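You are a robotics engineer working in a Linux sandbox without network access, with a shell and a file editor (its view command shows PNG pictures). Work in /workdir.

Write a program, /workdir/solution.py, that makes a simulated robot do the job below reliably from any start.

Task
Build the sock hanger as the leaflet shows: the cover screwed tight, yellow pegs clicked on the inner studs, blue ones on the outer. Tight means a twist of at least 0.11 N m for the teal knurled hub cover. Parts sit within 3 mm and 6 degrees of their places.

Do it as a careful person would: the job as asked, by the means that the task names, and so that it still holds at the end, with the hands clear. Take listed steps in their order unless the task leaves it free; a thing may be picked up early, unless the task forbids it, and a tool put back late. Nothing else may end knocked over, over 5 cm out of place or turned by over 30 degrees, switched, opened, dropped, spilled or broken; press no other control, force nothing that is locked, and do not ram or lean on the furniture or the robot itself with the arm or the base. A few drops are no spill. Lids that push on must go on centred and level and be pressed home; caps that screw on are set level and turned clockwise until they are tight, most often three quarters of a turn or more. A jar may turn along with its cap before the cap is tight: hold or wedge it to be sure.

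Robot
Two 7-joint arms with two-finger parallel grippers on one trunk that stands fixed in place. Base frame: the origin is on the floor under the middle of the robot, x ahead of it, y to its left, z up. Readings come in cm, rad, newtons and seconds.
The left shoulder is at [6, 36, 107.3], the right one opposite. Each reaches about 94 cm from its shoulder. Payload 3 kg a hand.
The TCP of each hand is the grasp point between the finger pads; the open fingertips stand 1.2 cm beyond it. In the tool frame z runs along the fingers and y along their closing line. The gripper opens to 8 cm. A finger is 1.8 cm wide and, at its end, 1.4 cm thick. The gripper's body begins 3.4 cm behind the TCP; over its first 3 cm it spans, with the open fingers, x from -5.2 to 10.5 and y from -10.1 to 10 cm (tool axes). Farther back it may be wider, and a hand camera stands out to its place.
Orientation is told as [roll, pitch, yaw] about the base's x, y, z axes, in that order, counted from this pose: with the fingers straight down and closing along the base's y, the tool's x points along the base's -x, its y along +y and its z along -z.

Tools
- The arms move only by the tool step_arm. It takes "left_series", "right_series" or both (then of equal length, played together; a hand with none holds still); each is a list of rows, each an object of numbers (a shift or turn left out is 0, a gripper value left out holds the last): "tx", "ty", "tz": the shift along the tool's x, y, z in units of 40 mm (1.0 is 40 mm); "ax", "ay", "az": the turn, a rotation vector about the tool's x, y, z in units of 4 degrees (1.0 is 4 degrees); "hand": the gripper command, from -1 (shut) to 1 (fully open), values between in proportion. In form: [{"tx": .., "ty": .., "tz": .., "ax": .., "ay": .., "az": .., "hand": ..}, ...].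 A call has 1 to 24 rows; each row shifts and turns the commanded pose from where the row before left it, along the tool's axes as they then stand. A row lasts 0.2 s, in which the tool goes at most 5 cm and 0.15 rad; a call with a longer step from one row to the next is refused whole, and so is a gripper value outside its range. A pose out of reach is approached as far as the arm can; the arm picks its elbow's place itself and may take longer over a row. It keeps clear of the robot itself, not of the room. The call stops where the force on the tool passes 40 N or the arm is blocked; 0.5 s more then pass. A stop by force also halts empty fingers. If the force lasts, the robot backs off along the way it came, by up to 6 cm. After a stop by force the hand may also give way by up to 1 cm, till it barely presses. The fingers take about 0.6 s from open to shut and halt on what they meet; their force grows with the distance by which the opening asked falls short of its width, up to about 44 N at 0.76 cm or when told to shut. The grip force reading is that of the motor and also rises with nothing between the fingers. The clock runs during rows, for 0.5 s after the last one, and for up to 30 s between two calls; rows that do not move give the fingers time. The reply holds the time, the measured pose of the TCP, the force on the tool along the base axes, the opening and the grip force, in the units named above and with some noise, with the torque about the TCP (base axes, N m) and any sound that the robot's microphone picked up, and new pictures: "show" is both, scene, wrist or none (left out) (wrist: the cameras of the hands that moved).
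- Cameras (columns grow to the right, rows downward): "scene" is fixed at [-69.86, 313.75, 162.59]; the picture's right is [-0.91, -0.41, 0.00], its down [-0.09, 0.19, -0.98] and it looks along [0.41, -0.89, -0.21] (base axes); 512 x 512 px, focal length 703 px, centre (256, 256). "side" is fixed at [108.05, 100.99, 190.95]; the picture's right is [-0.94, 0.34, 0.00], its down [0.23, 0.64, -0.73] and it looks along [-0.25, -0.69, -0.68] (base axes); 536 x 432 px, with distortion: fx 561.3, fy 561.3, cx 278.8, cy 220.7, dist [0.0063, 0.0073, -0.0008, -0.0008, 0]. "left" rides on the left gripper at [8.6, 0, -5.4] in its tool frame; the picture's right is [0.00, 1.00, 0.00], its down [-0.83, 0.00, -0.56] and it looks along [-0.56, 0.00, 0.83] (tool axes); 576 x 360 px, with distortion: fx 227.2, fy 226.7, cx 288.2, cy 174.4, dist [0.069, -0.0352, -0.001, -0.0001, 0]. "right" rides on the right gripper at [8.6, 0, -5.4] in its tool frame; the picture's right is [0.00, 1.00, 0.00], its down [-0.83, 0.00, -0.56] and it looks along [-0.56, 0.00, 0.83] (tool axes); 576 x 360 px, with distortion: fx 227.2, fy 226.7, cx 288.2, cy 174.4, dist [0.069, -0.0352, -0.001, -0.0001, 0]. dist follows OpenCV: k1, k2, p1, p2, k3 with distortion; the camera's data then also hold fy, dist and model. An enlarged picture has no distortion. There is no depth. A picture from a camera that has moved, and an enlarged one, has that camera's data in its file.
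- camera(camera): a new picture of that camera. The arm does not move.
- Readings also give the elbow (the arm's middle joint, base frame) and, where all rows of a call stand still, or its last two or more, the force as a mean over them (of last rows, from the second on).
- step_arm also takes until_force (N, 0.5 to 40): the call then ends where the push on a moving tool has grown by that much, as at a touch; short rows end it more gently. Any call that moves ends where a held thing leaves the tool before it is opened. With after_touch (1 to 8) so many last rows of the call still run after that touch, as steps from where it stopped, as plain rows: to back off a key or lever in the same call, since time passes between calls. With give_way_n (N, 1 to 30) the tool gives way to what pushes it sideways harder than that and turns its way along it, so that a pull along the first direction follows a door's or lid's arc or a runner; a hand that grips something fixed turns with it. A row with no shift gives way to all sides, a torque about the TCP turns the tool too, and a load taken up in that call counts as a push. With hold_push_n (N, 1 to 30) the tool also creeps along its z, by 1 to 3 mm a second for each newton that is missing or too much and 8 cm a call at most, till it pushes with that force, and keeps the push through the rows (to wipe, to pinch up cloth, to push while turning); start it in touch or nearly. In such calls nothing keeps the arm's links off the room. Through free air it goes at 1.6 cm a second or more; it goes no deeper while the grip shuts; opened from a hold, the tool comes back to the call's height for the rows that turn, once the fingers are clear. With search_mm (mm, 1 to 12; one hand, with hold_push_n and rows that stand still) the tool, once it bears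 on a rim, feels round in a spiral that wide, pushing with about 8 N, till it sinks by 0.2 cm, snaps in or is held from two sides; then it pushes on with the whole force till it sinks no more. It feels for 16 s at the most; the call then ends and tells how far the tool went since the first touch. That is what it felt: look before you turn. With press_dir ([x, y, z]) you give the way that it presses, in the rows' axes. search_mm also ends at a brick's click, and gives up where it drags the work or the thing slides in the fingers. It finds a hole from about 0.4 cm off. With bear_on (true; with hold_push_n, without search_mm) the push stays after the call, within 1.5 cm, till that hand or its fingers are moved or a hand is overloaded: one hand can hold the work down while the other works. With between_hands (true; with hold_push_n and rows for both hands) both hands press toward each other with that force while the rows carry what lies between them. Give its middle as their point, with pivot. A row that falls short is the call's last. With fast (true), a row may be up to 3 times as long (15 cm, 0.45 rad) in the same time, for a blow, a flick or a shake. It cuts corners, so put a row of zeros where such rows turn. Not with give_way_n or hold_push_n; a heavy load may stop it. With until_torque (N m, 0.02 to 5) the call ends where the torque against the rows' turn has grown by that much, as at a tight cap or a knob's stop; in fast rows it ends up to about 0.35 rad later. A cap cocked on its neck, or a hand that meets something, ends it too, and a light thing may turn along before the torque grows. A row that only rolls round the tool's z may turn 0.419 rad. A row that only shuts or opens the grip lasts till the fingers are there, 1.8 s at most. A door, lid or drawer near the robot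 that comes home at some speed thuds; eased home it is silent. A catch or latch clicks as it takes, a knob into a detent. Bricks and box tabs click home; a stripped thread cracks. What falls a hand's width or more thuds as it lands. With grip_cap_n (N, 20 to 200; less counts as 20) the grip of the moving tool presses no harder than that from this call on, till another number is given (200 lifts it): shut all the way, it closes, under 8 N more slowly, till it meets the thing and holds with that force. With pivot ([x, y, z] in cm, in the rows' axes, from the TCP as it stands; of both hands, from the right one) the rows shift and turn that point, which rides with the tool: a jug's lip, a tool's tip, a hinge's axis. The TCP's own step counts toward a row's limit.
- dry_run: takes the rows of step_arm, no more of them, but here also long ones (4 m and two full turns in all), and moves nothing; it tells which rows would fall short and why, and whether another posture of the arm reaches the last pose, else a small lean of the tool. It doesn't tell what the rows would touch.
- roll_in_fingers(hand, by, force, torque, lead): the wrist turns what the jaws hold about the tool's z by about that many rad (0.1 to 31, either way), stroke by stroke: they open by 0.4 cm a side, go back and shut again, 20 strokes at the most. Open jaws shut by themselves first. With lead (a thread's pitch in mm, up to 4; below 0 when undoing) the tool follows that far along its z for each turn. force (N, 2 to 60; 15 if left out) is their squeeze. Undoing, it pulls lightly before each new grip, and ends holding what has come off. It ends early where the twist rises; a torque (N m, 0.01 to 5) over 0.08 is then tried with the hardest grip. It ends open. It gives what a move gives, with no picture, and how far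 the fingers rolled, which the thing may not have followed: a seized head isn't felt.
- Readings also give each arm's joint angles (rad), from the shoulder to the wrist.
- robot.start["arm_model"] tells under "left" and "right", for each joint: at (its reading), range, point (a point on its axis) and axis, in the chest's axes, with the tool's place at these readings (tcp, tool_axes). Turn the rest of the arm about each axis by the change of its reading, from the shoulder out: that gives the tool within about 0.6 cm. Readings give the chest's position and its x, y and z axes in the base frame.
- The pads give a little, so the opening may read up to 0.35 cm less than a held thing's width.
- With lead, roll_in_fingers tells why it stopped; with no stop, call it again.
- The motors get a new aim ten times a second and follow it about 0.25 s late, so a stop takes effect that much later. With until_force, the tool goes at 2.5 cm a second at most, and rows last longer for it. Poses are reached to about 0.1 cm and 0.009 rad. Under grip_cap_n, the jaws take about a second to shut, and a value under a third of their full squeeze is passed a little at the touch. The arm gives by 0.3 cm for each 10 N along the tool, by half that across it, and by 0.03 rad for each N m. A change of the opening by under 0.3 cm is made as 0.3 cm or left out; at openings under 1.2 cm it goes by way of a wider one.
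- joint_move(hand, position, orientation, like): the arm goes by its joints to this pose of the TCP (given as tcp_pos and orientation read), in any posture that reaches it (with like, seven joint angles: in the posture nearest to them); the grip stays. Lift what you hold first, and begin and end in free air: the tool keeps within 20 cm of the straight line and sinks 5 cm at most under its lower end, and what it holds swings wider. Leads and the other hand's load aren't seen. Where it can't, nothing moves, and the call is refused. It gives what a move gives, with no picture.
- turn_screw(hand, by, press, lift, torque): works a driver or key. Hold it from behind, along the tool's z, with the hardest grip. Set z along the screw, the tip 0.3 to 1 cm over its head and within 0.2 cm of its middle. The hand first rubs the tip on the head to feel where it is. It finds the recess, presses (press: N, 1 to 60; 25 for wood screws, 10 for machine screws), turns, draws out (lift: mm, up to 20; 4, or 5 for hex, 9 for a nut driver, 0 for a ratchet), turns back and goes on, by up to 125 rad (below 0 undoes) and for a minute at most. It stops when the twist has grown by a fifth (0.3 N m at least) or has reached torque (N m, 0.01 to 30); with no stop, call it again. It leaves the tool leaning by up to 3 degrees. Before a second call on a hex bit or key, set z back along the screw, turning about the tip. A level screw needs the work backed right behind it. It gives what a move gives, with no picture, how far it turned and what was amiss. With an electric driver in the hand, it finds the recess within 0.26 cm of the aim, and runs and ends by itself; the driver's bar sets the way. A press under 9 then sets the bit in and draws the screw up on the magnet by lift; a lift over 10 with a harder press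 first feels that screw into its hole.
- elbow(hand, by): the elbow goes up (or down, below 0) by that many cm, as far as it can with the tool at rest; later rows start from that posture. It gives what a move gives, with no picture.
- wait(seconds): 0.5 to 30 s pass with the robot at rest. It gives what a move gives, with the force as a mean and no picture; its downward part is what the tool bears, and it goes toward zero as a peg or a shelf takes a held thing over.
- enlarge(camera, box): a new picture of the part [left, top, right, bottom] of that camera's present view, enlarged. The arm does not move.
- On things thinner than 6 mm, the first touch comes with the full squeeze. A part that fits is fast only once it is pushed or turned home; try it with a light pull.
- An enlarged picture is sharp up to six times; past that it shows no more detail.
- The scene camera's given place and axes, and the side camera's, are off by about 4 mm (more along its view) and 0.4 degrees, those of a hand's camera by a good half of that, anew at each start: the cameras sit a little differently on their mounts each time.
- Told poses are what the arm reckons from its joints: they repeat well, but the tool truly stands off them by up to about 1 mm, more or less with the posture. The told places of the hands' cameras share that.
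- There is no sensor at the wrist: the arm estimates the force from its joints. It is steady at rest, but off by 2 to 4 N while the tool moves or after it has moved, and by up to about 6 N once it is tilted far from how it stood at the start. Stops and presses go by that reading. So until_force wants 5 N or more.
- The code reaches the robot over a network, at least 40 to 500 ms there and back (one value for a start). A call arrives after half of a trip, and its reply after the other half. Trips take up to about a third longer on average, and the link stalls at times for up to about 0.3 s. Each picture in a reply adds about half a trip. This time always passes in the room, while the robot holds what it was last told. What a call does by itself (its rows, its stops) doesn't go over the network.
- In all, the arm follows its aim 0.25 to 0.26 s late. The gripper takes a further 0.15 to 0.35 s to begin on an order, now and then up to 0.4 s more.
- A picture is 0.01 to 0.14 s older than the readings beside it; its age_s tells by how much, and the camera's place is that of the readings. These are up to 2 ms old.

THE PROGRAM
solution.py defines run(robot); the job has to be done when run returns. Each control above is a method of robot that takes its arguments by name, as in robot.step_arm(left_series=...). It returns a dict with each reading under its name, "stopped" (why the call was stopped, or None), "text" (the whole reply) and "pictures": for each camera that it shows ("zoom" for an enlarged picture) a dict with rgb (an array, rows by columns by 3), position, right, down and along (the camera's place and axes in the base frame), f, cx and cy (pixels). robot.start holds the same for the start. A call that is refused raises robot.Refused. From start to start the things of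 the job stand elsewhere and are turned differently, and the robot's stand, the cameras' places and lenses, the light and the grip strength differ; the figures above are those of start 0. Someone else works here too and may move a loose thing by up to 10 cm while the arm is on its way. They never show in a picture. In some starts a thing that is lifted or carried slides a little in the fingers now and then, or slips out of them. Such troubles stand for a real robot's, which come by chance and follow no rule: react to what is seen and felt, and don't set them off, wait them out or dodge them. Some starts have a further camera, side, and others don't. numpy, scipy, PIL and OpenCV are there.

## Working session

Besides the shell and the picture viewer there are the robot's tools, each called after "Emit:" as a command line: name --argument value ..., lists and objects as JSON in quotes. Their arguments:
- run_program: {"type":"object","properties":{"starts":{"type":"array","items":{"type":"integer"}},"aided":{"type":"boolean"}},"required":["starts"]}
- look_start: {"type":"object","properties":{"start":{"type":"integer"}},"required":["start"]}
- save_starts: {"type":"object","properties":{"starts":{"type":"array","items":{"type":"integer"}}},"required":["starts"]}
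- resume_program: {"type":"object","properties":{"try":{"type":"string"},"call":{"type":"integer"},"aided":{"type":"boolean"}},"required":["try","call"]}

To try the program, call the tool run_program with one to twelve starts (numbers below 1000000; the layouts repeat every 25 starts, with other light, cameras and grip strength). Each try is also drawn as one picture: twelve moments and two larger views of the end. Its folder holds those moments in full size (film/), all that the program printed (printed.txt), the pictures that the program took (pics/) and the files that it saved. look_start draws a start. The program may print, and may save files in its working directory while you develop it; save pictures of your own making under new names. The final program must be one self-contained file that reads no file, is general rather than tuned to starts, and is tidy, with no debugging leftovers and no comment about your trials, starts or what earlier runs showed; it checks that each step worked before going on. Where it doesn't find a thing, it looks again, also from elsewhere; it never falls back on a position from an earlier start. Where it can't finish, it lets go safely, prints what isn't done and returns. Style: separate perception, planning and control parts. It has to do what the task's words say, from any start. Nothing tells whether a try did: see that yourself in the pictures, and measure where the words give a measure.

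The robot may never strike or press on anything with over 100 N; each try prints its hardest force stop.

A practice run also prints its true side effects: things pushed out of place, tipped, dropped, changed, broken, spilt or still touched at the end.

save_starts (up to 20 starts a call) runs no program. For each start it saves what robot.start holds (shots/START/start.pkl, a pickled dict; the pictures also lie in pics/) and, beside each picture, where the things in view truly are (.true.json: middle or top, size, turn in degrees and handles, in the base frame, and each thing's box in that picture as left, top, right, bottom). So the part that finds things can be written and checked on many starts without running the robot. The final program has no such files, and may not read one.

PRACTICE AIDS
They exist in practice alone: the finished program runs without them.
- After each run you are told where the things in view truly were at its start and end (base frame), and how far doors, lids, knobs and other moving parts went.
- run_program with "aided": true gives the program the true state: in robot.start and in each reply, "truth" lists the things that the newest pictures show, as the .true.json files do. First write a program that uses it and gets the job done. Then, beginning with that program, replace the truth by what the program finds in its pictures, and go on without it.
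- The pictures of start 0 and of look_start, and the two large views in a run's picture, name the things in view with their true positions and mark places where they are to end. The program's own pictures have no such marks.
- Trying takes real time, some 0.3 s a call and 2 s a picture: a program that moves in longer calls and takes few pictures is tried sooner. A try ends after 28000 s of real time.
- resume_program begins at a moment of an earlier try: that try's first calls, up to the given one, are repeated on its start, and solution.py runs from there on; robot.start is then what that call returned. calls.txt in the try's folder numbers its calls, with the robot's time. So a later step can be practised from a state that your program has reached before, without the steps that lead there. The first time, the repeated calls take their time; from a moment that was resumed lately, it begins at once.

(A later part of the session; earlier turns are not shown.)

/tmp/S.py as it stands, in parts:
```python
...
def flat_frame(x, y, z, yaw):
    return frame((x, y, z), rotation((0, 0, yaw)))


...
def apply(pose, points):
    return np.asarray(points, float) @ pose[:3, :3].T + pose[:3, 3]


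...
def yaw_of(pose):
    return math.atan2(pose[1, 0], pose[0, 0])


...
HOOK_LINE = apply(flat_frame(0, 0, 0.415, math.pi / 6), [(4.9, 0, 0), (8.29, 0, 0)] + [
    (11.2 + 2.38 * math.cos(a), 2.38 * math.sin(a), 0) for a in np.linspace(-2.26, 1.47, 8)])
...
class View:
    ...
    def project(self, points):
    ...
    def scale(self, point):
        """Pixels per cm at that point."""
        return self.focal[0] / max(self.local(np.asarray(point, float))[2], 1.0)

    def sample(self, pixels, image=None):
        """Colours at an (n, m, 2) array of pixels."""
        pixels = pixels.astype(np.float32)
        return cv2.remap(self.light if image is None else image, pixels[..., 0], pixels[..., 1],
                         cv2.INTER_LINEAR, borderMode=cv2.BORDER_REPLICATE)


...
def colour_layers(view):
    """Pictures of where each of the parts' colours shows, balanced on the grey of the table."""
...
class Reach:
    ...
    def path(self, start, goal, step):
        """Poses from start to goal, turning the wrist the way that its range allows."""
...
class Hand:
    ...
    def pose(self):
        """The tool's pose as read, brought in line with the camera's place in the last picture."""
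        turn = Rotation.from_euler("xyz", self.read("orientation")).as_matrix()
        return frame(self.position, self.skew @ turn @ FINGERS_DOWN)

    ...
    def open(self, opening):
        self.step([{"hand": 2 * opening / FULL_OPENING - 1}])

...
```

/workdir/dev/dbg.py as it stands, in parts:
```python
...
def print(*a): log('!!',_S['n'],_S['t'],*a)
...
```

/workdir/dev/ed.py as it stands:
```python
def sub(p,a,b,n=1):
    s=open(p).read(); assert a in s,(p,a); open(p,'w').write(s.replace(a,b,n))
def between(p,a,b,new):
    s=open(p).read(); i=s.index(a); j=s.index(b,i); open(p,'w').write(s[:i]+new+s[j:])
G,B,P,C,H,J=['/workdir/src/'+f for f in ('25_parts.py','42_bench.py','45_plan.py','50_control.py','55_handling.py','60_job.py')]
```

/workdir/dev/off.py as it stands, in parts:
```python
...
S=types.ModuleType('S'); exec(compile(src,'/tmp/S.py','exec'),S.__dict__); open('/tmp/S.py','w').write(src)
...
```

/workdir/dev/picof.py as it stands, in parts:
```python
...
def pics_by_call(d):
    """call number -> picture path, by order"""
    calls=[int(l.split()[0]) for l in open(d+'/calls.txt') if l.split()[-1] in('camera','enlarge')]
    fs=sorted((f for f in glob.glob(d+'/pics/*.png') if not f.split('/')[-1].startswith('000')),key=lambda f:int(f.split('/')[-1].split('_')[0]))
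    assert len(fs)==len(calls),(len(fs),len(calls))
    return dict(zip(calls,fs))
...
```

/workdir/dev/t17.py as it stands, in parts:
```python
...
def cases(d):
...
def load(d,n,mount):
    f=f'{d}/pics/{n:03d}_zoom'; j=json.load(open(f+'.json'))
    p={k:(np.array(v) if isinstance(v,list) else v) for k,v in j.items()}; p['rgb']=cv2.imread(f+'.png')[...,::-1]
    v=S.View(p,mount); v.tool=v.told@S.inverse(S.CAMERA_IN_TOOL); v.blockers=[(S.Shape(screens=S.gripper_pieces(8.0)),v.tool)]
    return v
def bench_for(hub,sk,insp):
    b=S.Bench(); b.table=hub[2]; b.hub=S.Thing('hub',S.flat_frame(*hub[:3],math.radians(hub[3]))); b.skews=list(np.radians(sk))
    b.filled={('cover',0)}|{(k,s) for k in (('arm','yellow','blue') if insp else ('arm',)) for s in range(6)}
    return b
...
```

```bash
cd /workdir && python3 - <<'E'
import sys; sys.path.insert(0,'dev')
from ed import *
sub('dev/t17.py',"""    f=f'{d}/pics/{n:03d}_zoom'; j=""","""    calls=[int(l.split()[0]) for l in open(d+'/calls.txt') if l.split()[-1] in('camera','enlarge')]
    pics=sorted((x[:-4] for x in os.listdir(d+'/pics') if x.endswith('.png') and not x.startswith('000')),key=lambda x:int(x.split('_')[0]))
    f=f'{d}/pics/'+pics[calls.index(n)]; j=""")
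E
python3 dev/t17.py runs/026_start415; python3 dev/t17.py runs/026_start415 863 897
```

```text
366 hook -95.28 truth -95.0 err -0.3 lat [-0.01 -0.03 -0.   -0.01 -0.02 -0.02] -> -0.3
380 hook -95.84 truth -95.0 err -0.8 lat [-0.02 -0.02  0.01  0.01 -0.   -0.01] -> -0.1
394 hook -110.69 truth -110.0 err -0.7 lat [-0.01 -0.02 -0.    0.01 -0.   -0.01] -> -0.1
814 hook 130.65 truth 131.0 err -0.4 lat [-0.02 -0.05 -0.03 -0.   -0.01 -0.01] -> -0.4
830 hook 130.48 truth 131.0 err -0.5 lat [-0.02 -0.04 -0.03 -0.02 -0.02 -0.  ] -> -0.4
848 hook 130.45 truth 131.0 err -0.6 lat [ 0.01 -0.05 -0.04 -0.02 -0.02 -0.01] -> -0.4
863 hook -155.48 truth 206.0 err -1.5 lat [ 0.03 -0.   -0.02  0.03  0.03  0.04] -> 0.3
879 hook -155.14 truth 206.0 err -1.1 lat [ 0.03 -0.01 -0.02  0.    0.05  0.03] -> 0.2
897 hook -153.3 truth 206.0 err 0.7 lat [-0.05 -0.03 -0.02 -0.04  0.   -0.04] -> -0.6
913 hook -153.15 truth 206.0 err 0.8 lat [-0.05 -0.09 -0.08 -0.06 -0.04 -0.05] -> -1.1
931 hook -155.49 truth 206.0 err -1.5 lat [ 0.03 -0.02 -0.01  0.03  0.08  0.03] -> 0.4
947 hook -155.63 truth 206.0 err -1.6 lat [0.04 0.01 0.01 0.02 0.06 0.03] -> 0.5
966 hook -155.83 truth 206.0 err -1.8 lat [0.03 0.03 0.01 0.03 0.09 0.04] -> 0.7
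981 hook 150.5 truth 151.0 err -0.5 lat [-0.02 -0.02 -0.02 -0.    0.05 -0.01] -> -0.1
999 hook 150.47 truth 151.0 err -0.5 lat [-0.03 -0.01  0.02 -0.02  0.02 -0.02] -> -0.1
1014 hook -155.45 truth 206.0 err -1.5 lat [0.02 0.   0.02 0.01 0.03 0.03] -> 0.3
1029 hook 150.15 truth 150.0 err 0.2 lat [-0.02 -0.02  0.   -0.01  0.04 -0.01] -> -0.1
1044 hook -155.91 truth 205.0 err -0.9 lat [0.02 0.01 0.04 0.03 0.04 0.03] -> 0.6
1059 hook 150.48 truth 151.0 err -0.5 lat [-0.02 -0.02  0.   -0.02  0.03 -0.01] -> -0.1
1074 hook 85.24 truth 85.0 err 0.2 lat [-0.01 -0.02  0.   -0.01  0.04 -0.  ] -> 0.0
1090 hook 85.65 truth 86.0 err -0.4 lat [ 0.01 -0.01  0.02 -0.02 -0.01 -0.02] -> -0.1
863 hook -155.48 truth 206.0 err -1.5 lat [ 0.03 -0.   -0.02  0.03  0.03  0.04] -> 0.3
897 hook -153.3 truth 206.0 err 0.7 lat [-0.05 -0.03 -0.02 -0.04  0.   -0.04] -> -0.6
```

View /tmp/h863.png

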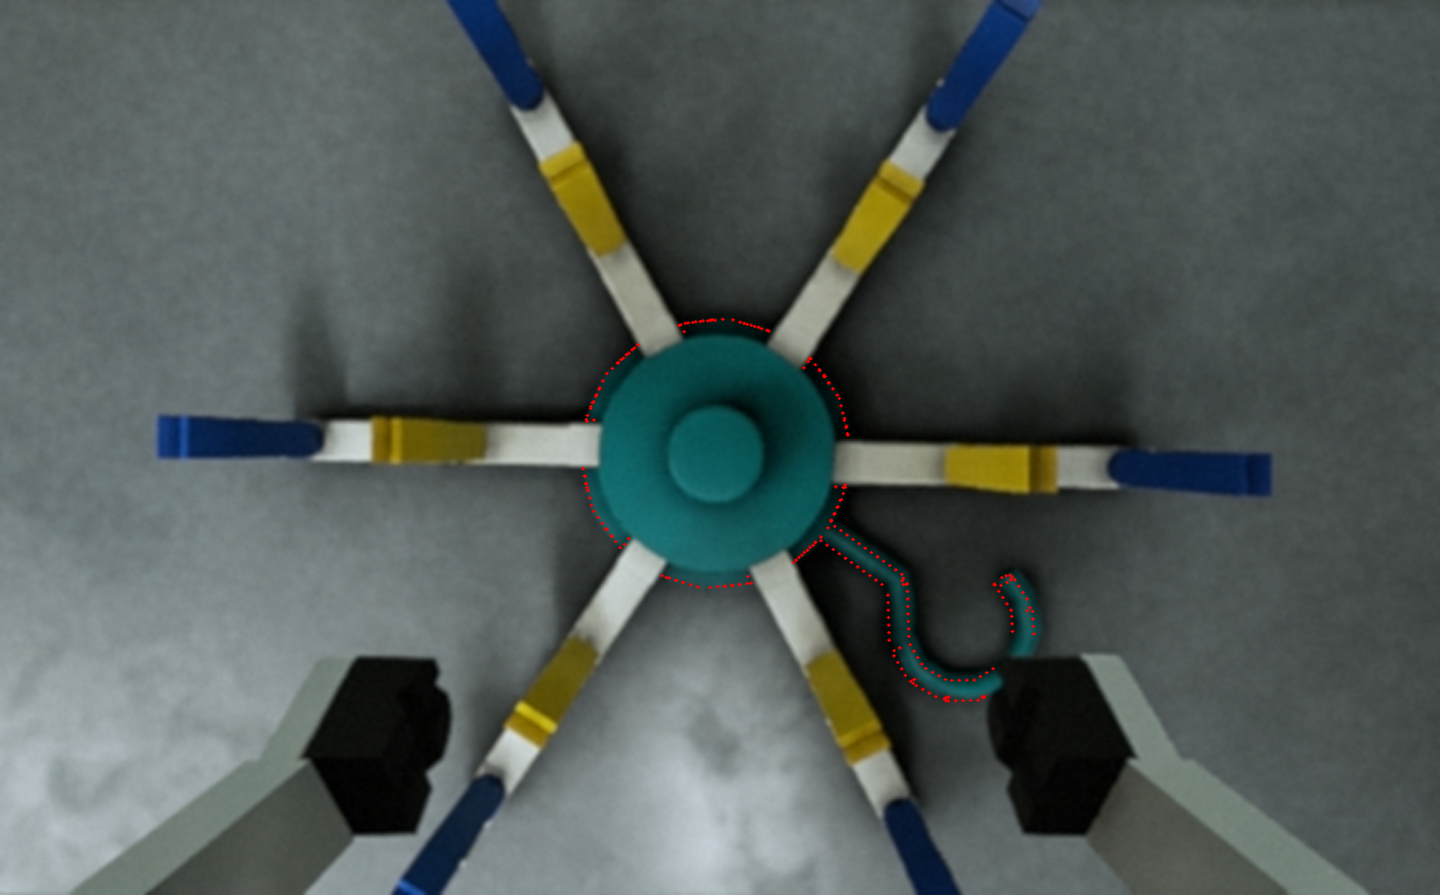

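```bash
cd /workdir && cat > dev/t18.py <<'E'
from t17 import *
line=np.vstack([np.linspace(a,b,2+int(3*math.dist(a,b)))[1:] for a,b in zip(S.HOOK_LINE,S.HOOK_LINE[1:])])
def est(v,pose,mode,blur):
    L=v.light
    if mode=='lin': t=np.maximum(np.minimum(L[...,1],L[...,2])-L[...,0],0)
    elif mode=='sqrt': q=L**0.5; t=np.maximum(np.minimum(q[...,1],q[...,2])-q[...,0],0)
    elif mode=='tint': q=L**0.5+0.02; t=np.maximum(np.minimum(q[...,1],q[...,2])-q[...,0],0)/q.sum(2)
    elif mode=='mask': t=S.colour_layers(v)['teal']
    t=cv2.GaussianBlur(t.astype(np.float32),(0,0),blur*v.scale(pose[:3,3]))
    ys=np.radians(np.arange(-180,180,0.1))
    P=np.array([S.apply(pose@S.flat_frame(0,0,0,y),line) for y in ys])
    return math.degrees(S.yaw_of(pose)+ys[v.sample(v.project(P),t).sum(1).argmax()])
modes=[(m,b) for m in('lin','sqrt','tint','mask') for b in (0.2,0.4)]
E=[]
for d in sorted(glob.glob('/workdir/runs/02[56]_start*')):
    e=[]
    for n,mount,hub,sk,insp,ty,arms in list(cases(d))[::2]:
        if ty is None: continue
        v=load(d,n,mount); b=bench_for(hub,sk,insp)
        e.append([(x-ty+180)%360-180 for x in [hub[3]]+[est(v,b.hub.pose,*m) for m in modes]])
    e=np.array(e); print(d[-12:],len(e),e.mean(0),np.abs(e).max(0)); E.append(e)
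E=np.vstack(E); print(['old']+modes); print(E.mean(0),E.std(0),np.abs(E).max(0))
E
python3 dev/t18.py
```

```text
025_start403 9 [-0.27  0.05  0.03 -0.08 -0.13 -0.44 -0.31 -0.3  -0.22] [0.67 0.57 0.57 0.67 0.77 1.07 0.97 0.87 0.77]
025_start405 8 [-0.58 -0.33 -0.28 -0.33 -0.31 -0.41 -0.41 -0.46 -0.38] [1.07 1.07 0.87 0.87 0.87 0.98 0.88 0.88 0.88]
025_start406 8 [-0.09  0.04 -7.09  0.12  0.14  0.47  0.31  0.16  0.23] [ 0.87  0.77 56.97  0.77  0.77  1.2   0.9   0.77  0.77]
025_start413 8 [-0.1   0.4   0.48  0.4   0.38  0.32  0.32  0.23  0.31] [0.88 0.79 0.79 0.59 0.59 0.59 0.59 0.48 0.49]
025_start414 4 [-0.57 -0.4  -0.45 -0.5  -0.53 -0.78 -0.68 -0.68 -0.63] [0.72 0.64 0.64 0.64 0.64 0.9  0.74 0.82 0.72]
025_start416 7 [-0.11  0.39  0.39  0.24  0.26 -0.08  0.    0.03  0.09] [1.52 0.75 0.75 0.55 0.55 0.62 0.62 0.62 0.52]
025_start417 9 [-0.44 -0.15 -0.17 -0.25 -0.25 -0.47 -0.39 -0.35 -0.33] [1.01 0.71 0.61 0.67 0.67 0.91 0.71 0.67 0.67]
025_start418 8 [0.45 0.78 0.68 0.62 0.55 0.18 0.33 0.3  0.38] [0.74 1.14 1.04 0.94 0.94 0.64 0.74 0.64 0.74]/workdir/dev/t18.py:21: RuntimeWarning: Mean of empty slice.
  e=np.array(e); print(d[-12:],len(e),e.mean(0),np.abs(e).max(0)); E.append(e)
numpy/_core/_methods.py:144: RuntimeWarning: invalid value encountered in scalar divide
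  ret = ret.dtype.type(ret / rcount)
Traceback (most recent call last):
  File "/workdir/dev/t18.py", line 21, in <module>
    e=np.array(e); print(d[-12:],len(e),e.mean(0),np.abs(e).max(0)); E.append(e)
                                                  ~~~~~~~~~~~~~^^^
ValueError: zero-size array to reduction operation maximum which has no identity
```

```bash
cd /workdir && sed -i "s/    e=np.array(e); print/    if not e: continue\n    e=np.array(e); print/; s/02\[56\]_start/026_start/" dev/t18.py && python3 dev/t18.py; grep -n "HUB_OUTLINE\|tints" src/*.py
```

```text
026_start413 9 [-0.    0.44  0.37  0.23  0.18 -0.33 -0.13 -0.08 -0.02] [0.57 0.9  0.8  0.7  0.7  0.57 0.5  0.47 0.6 ]
026_start415 11 [ -0.62  -0.48 -41.03  -0.44  -0.41  -0.25  -0.34  -0.42  -0.39] [  1.83   0.93 114.68   0.83   0.73   0.95   0.72   0.63   0.63]
026_start418 1 [0.53 0.83 0.73 0.73 0.73 0.53 0.63 0.53 0.63] [0.53 0.83 0.73 0.73 0.73 0.53 0.63 0.53 0.63]
026_start419 2 [-0.02  0.33  0.23  0.03  0.03 -0.52 -0.27 -0.22 -0.17] [0.31 0.78 0.68 0.38 0.38 0.52 0.41 0.41 0.41]
026_start420 1 [ 0.17  0.57  0.47  0.37  0.27 -0.03  0.07  0.07  0.17] [0.17 0.57 0.47 0.37 0.27 0.03 0.07 0.07 0.17]
026_start421 11 [-0.08  0.05 -0.04 -0.09 -0.1  -0.35 -0.25 -0.13 -0.12] [0.48 0.41 0.48 0.48 0.48 0.78 0.68 0.53 0.48]
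026_start422 9 [-0.42 -0.59 -0.56 -0.5  -0.45 -0.16 -0.27 -0.46 -0.39] [1.25 1.12 1.02 0.92 0.82 0.88 0.68 0.82 0.72]
['old', ('lin', 0.2), ('lin', 0.4), ('sqrt', 0.2), ('sqrt', 0.4), ('tint', 0.2), ('tint', 0.4), ('mask', 0.2), ('mask', 0.4)]
[ -0.25  -0.09 -10.27  -0.16  -0.16  -0.26  -0.23  -0.25  -0.2 ] [ 0.58  0.54 27.53  0.41  0.38  0.37  0.3   0.31  0.32] [  1.83   1.12 114.68   0.92   0.82   0.95   0.72   0.82   0.72]
src/25_parts.py:65:HUB_OUTLINE = Shape(disc_pieces() + hook_pieces())
src/30_view.py:31:    def tints(self):
src/40_survey.py:255:                pose = fit_pose(BOARD, pose, [view.tints() for view in views], stages=(0.6,) + STAGES).pose
src/42_bench.py:108:        self.hub.pose = fit_pose(HUB_OUTLINE, pose, [view.tints() for view in views], (1, 1, 0, 0, 0, 0.1),
src/42_bench.py:131:        hub, tints = self.hub, [view.tints()]
src/42_bench.py:132:        hub.pose = search_pose(HUB_OUTLINE, hub.pose, tints, (0, 0, 0, 0, 0, math.pi), 0.2, placed(self.fitted()), lever=11)
src/42_bench.py:133:        fit = fit_pose(HUB_OUTLINE, hub.pose, tints, (0.1, 0.1, 0, 0, 0, 0.1), blockers=placed(self.fitted()))
```

```bash
cd /workdir && awk '/> straighten 671/,/> straighten 706/' runs/026_start421/log.txt | cut -c1-190; for s in 403 413; do grep -E "HANGER|> straighten|> carry_hanger" runs/025_start$s/log.txt | tail -22 | cut -c1-100; done
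```

```text
> straighten 671 t=None 
    672 t=1216.5 r11 p=[67.77  7.75 80.37] a=[ 2.19 -0.  ] F=[ 0.3 -1.4  0.3] Mz=0.02 w=4.59 j=[ 0.4  1.   0.3  1.2 -0.3  1.  -1.5] 
  TRUTH 673 hub [63.6, 9.8, 75.3] 63.0 arms 3:+3.0 64:+4.0 123:+3.0 184:+4.0 243:+3.0 301:+1.0
  COVER 673 s=0.64 [67.82  7.75 75.39] h 1.399
    674 t=1218.8 r1 p=[67.83  7.76 80.44] a=[ 2.19 -0.  ] F=[ 0.4 -1.1  0.6] Mz=0.03 w=0.0 j=[ 0.4  1.   0.3  1.2 -0.3  1.  -1.5] 
    675 t=1220.8 r5 p=[67.88  7.8  78.85] a=[ 2.18 -0.  ] F=[-1.  -2.7  1.2] Mz=0.09 w=0.0 j=[ 0.4  1.1  0.3  1.2 -0.3  0.9 -1.4] stopped in row 5 (right hand): the force on the tool changed
    676 t=1221.9 r2 p=[67.87  7.8  78.85] a=[ 2.18 -0.  ] F=[-1.1 -2.5  1.2] Mz=0.1 w=0.0 j=[ 0.4  1.1  0.3  1.2 -0.3  0.9 -1.4] 
    677 t=1223.4 r4 p=[67.87  7.8  78.83] a=[ 2.18 -0.  ] F=[-4.  -4.1 24.1] Mz=0.14 w=0.0 j=[ 0.4  1.1  0.3  1.2 -0.3  0.9 -1.4] 
    678 t=1226.3 l11 p=[59.51 19.79 84.54] a=[-0.96 -0.3 ] F=[-0.1 -2.3  1.1] Mz=-0.02 w=4.15 j=[-0.2  0.4  0.5  2.3  0.1  0.2 -0.8] 
  TRUTH 679 hub [63.6, 9.9, 75.3] 63.0 arms 3:+3.0 64:+4.0 123:+3.0 184:+4.0 242:+2.0 301:+1.0
  FIT 679 rest peg s=0.95 n=220 at=[ 59.25  19.73  75.43 125.52] d=[0.2  0.24 0.03 0.02 0.03 0.4 ]
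  SEAT 679 blue [0.2  0.24 0.03 0.02 0.03 0.4 ]
    680 t=1230.7 l6 p=[59.47 20.03 79.15] a=[-0.96 -0.3 ] F=[ 1.  -1.7  1.5] Mz=0.14 w=4.15 j=[-0.2  0.5  0.4  2.3  0.1  0.1 -0.9] 
    681 t=1232.6 l1 p=[59.38 20.02 79.16] a=[-0.96 -0.3 ] F=[-0.2 -2.   2.4] Mz=0.13 w=1.16 j=[-0.2  0.5  0.4  2.3  0.1  0.1 -0.9] 
    682 t=1233.9 l1 p=[59.42 20.06 79.09] a=[-0.96 -0.3 ] F=[-0.4 -1.5  2.3] Mz=0.19 w=4.25 j=[-0.2  0.5  0.4  2.3  0.1  0.1 -0.9] 
    683 t=1235.2 l3 p=[59.37 20.   84.63] a=[-0.96 -0.3 ] F=[-0.7 -3.   1.8] Mz=0.16 w=4.25 j=[-0.2  0.4  0.5  2.3  0.1  0.2 -0.9] 
    684 t=1236.6 r4 p=[67.62  7.58 81.28] a=[ 2.18 -0.  ] F=[ 0.2 -0.7 -0.2] Mz=0.09 w=0.0 j=[ 0.4  1.   0.3  1.2 -0.3  0.9 -1.4] 
> inspect 684 t=1236.6
    685 t=1238.1 l4 p=[59.36 20.02 94.01] a=[-0.96 -0.3 ] F=[-0.3 -3.   0.3] Mz=0.09 w=4.25 j=[-0.3  0.2  0.6  2.3  0.2  0.4 -0.9] 
    686 t=1240.8 l10 p=[ 57.83  63.97 102.16] a=[-0.89 -0.01] F=[-1.7 -3.7 -0.2] Mz=-0.02 w=4.25 j=[-0.7  0.2  0.2  2.  -0.   1.  -1.4] 
    687 t=1243.8 r11 p=[63.81  7.82 91.74] a=[-3.14  0.6 ] F=[ 0.8 -0.9  0.2] Mz=0.13 w=7.99 j=[ 0.6  0.6  0.1  1.8 -1.   0.5 -1.7] 
  TRUTH 688 hub [63.4, 9.7, 75.3] 64.0 arms 62:+2.0 122:+2.0 184:+4.0 242:+2.0 299:-1.0 359:-1.0
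  COVER 688 s=0.82 [67.67  7.62 75.39] h 1.393
  HANGER 688 hub [ 67.66   7.62  73.99 123.52] skews [-0.9  2.2  2.3  3.5  1.9 -0.5] s [0.72 0.9  0.69 0.9  0.86 0.89 0.91]
> straighten 688 t=None 
    689 t=1245.6 r1 p=[63.69  7.8  93.95] a=[3.14 0.6 ] F=[-0.3  0.2  0.1] Mz=0.06 w=7.99 j=[ 0.6  0.5  0.1  1.8 -0.9  0.5 -1.7] 
    690 t=1249.8 r17 p=[ 58.36 -64.1  102.19] a=[0.89 0.  ] F=[ 1.1 -0.4  0.5] Mz=0.06 w=7.99 j=[-0.2  0.2 -0.3  2.   0.1  1.  -1.4] 
    691 t=1253.8 l16 p=[67.85  7.72 80.35] a=[-1.99 -0.  ] F=[ 0.9 -3.3  0.3] Mz=-0.01 w=4.66 j=[ 0.   0.8  0.5  1.6 -0.5  0.8 -1.3] 
  TRUTH 692 hub [63.4, 9.7, 75.3] 64.0 arms 62:+2.0 122:+2.0 184:+4.0 242:+2.0 299:-1.0 359:-1.0
  COVER 692 s=0.89 [67.48  7.71 75.48] h 1.482
    693 t=1255.7 l1 p=[67.81  7.99 80.24] a=[-1.99  0.  ] F=[ 0.9 -1.3  0.5] Mz=0.03 w=0.0 j=[ 0.   0.8  0.4  1.6 -0.5  0.8 -1.3] 
    694 t=1257.2 l4 p=[67.47  7.71 78.8 ] a=[-1.99 -0.  ] F=[ 0.1 -2.1  2.3] Mz=-0.04 w=0.0 j=[ 0.   0.8  0.4  1.6 -0.5  0.8 -1.3] 
    695 t=1258.7 l4 p=[67.49  7.7  78.64] a=[-1.99  0.  ] F=[-1.6 -0.4 23.8] Mz=-0.03 w=0.0 j=[ 0.   0.9  0.4  1.6 -0.5  0.7 -1.3] 
    696 t=1262.4 r14 p=[61.23 -5.59 84.6 ] a=[ 1.15 -0.3 ] F=[ 0.6 -2.   1.1] Mz=0.16 w=4.22 j=[ 0.4  0.5  0.1  2.1  0.4  0.4 -1. ] 
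  TRUTH 697 hub [63.4, 9.7, 75.3] 63.0 arms 0:+0.0 63:+3.0 123:+3.0 185:+5.0 243:+3.0 300:+0.0
  FIT 697 rest peg s=0.99 n=198 at=[  61.66   -5.76   75.38 -114.57] d=[ 0.07  0.14 -0.01 -0.03 -0.58 -0.38]
  SEAT 697 blue [ 0.07  0.14 -0.01 -0.03 -0.58 -0.38]
    698 t=1266.1 r6 p=[61.29 -5.62 79.17] a=[ 1.15 -0.3 ] F=[-1.3 -2.2  1.1] Mz=0.1 w=4.22 j=[ 0.3  0.6  0.2  2.   0.4  0.3 -1. ] 
    699 t=1267.9 r1 p=[61.25 -5.64 79.13] a=[ 1.15 -0.31] F=[-0.6 -1.9  0.7] Mz=0.1 w=1.16 j=[ 0.3  0.6  0.2  2.   0.4  0.2 -1. ] 
    700 t=1269.2 r1 p=[61.29 -5.61 79.12] a=[ 1.15 -0.31] F=[-1.  -2.5  0.4] Mz=0.07 w=4.15 j=[ 0.3  0.6  0.2  2.   0.4  0.2 -1. ] 
    701 t=1270.7 r3 p=[61.29 -5.6  84.67] a=[ 1.15 -0.31] F=[ 1.2 -1.4 -1. ] Mz=0.14 w=4.15 j=[ 0.4  0.5  0.1  2.1  0.4  0.3 -1. ] 
    702 t=1272.2 l4 p=[67.27  7.86 81.39] a=[-1.99  0.  ] F=[ 1.1 -1.2  1.9] Mz=-0.02 w=0.0 j=[ 0.   0.8  0.5  1.7 -0.5  0.8 -1.3] 
> inspect 702 t=1272.2
    703 t=1273.9 l5 p=[67.35  7.8  93.97] a=[-1.99  0.  ] F=[ 0.5 -3.1  0.1] Mz=-0.02 w=0.0 j=[-0.   0.6  0.5  1.7 -0.4  1.  -1.3] 
    704 t=1277.2 l13 p=[ 58.01  63.95 102.15] a=[-0.89 -0.  ] F=[ 2.8 -5.   1.4] Mz=0.08 w=0.0 j=[-0.6  0.2  0.2  2.  -0.   1.  -1.4] 
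    705 t=1281.1 r16 p=[63.42  7.74 91.6 ] a=[3.14 0.6 ] F=[ 0.2 -1.   0.5] Mz=0.12 w=7.96 j=[ 0.7  0.6 -0.1  1.8 -0.9  0.4 -1.7] 
  TRUTH 706 hub [63.3, 9.8, 75.3] 63.0 arms 0:+0.0 64:+4.0 122:+2.0 185:+5.0 242:+2.0 300:+0.0
  COVER 706 s=0.82 [67.54  7.67 75.42] h 1.424
  HANGER 706 hub [ 67.53   7.68  73.99 123.62] skews [-1.   2.5  0.9  3.3  1.5 -1.2] s [0.66 0.87 0.75 0.94 0.89 0.88 0.87]
> straighten 706 t=None 
> straighten 588 t=None 
  HANGER 606 hub [ 68.82   6.76  74.01 118.96] skews [ 0.7  3.5  1.2 -0.2  1.9  0.9] s [0.71 0.89 0.
> carry_hanger 606 t=None 
  HANGER 622 hub [68.98  6.98 74.04 33.73] skews [1.  4.  1.7 0.3 2.3 1.1] s [0.51 0.85 0.86 0.88 0.
> straighten 622 t=None 
  HANGER 638 hub [68.98  6.97 74.04 33.7 ] skews [ 1.2 -0.2  1.6  0.2  2.3  1.1] s [0.51 0.91 0.65 0
> straighten 638 t=None 
  HANGER 656 hub [68.98  7.   74.04 33.59] skews [1.1 0.  1.7 0.7 1.3 1.3] s [0.48 0.89 0.85 0.87 0.
> straighten 656 t=None 
  HANGER 674 hub [68.92  6.95 74.04 32.66] skews [1.1 0.8 1.7 1.7 0.5 1.9] s [0.44 0.9  0.86 0.88 0.
> carry_hanger 674 t=None 
  HANGER 689 hub [ 68.92   6.92  74.04 -32.25] skews [1.  0.6 2.  1.8 0.7 1.9] s [0.6  0.91 0.88 0.8
> straighten 689 t=None 
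  HANGER 705 hub [ 68.97   6.92  74.04 -32.99] skews [1.  0.9 0.9 2.7 0.6 2.7] s [0.59 0.91 0.87 0.9
> straighten 705 t=None 
  HANGER 723 hub [ 68.99   6.89  74.04 -32.89] skews [ 1.   1.1  1.   2.6  0.6 -0.7] s [0.59 0.89 0.
> carry_hanger 723 t=None 
  HANGER 740 hub [ 68.95   6.89  74.04 -88.54] skews [ 1.1  1.1  1.2  3.3  0.9 -0.5] s [0.57 0.86 0.
> straighten 740 t=None 
  HANGER 756 hub [ 68.95   6.9   74.04 -88.62] skews [ 1.1  1.4  1.4 -0.2  0.9 -0.5] s [0.56 0.89 0.
> carry_hanger 756 t=None 
  HANGER 771 hub [ 68.99   6.95  74.04 -33.18] skews [ 0.7  1.   0.8 -0.8  0.4 -0.9] s [0.56 0.9  0.
> straighten 461 t=None 
  HANGER 477 hub [  67.37    1.95   74.04 -112.46] skews [4.4 2.3 4.5 2.9 4.  0.9] s [0.65 0.91 0.91
> straighten 477 t=None 
  HANGER 493 hub [  67.33    1.94   74.04 -114.01] skews [4.3 2.  4.3 2.2 3.6 0.7] s [0.65 0.91 0.91
> straighten 493 t=None 
  HANGER 509 hub [  67.35    1.89   74.04 -114.88] skews [4.5 2.3 4.7 1.7 4.7 0.8] s [0.69 0.93 0.93
> straighten 509 t=None 
  HANGER 525 hub [  67.34    1.87   74.04 -115.04] skews [4.5 2.1 4.6 1.  3.7 0.7] s [0.67 0.91 0.89
> straighten 525 t=None 
  HANGER 543 hub [  67.39    1.84   74.04 -115.51] skews [4.6 1.7 4.6 1.2 4.7 0.9] s [0.68 0.92 0.93
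> straighten 543 t=None 
  HANGER 562 hub [  67.35    1.8    74.04 -116.01] skews [4.2 1.1 4.2 0.9 4.1 0.6] s [0.67 0.85 0.9 
> straighten 562 t=None 
  HANGER 578 hub [  67.39    1.83   74.04 -116.15] skews [4.4 1.5 4.4 1.2 0.5 1. ] s [0.66 0.92 0.9 
> straighten 578 t=None 
  HANGER 596 hub [  67.34    1.84   74.04 -116.19] skews [4.5 1.  4.3 1.  0.5 0.6] s [0.71 0.91 0.91
> straighten 596 t=None 
  HANGER 614 hub [  67.32    1.86   74.04 -116.34] skews [0.1 1.1 4.4 1.2 0.9 1. ] s [0.65 0.88 0.9 
> carry_hanger 614 t=None 
  HANGER 630 hub [ 67.21   2.04  74.04 -30.71] skews [-0.2  0.7  3.8  0.2  0.1  0.3] s [0.67 0.92 0.
> straighten 630 t=None 
  HANGER 646 hub [ 67.24   2.11  74.04 -30.48] skews [-0.7  0.3 -0.3 -0.  -0.1 -0. ] s [0.62 0.94 0.
```

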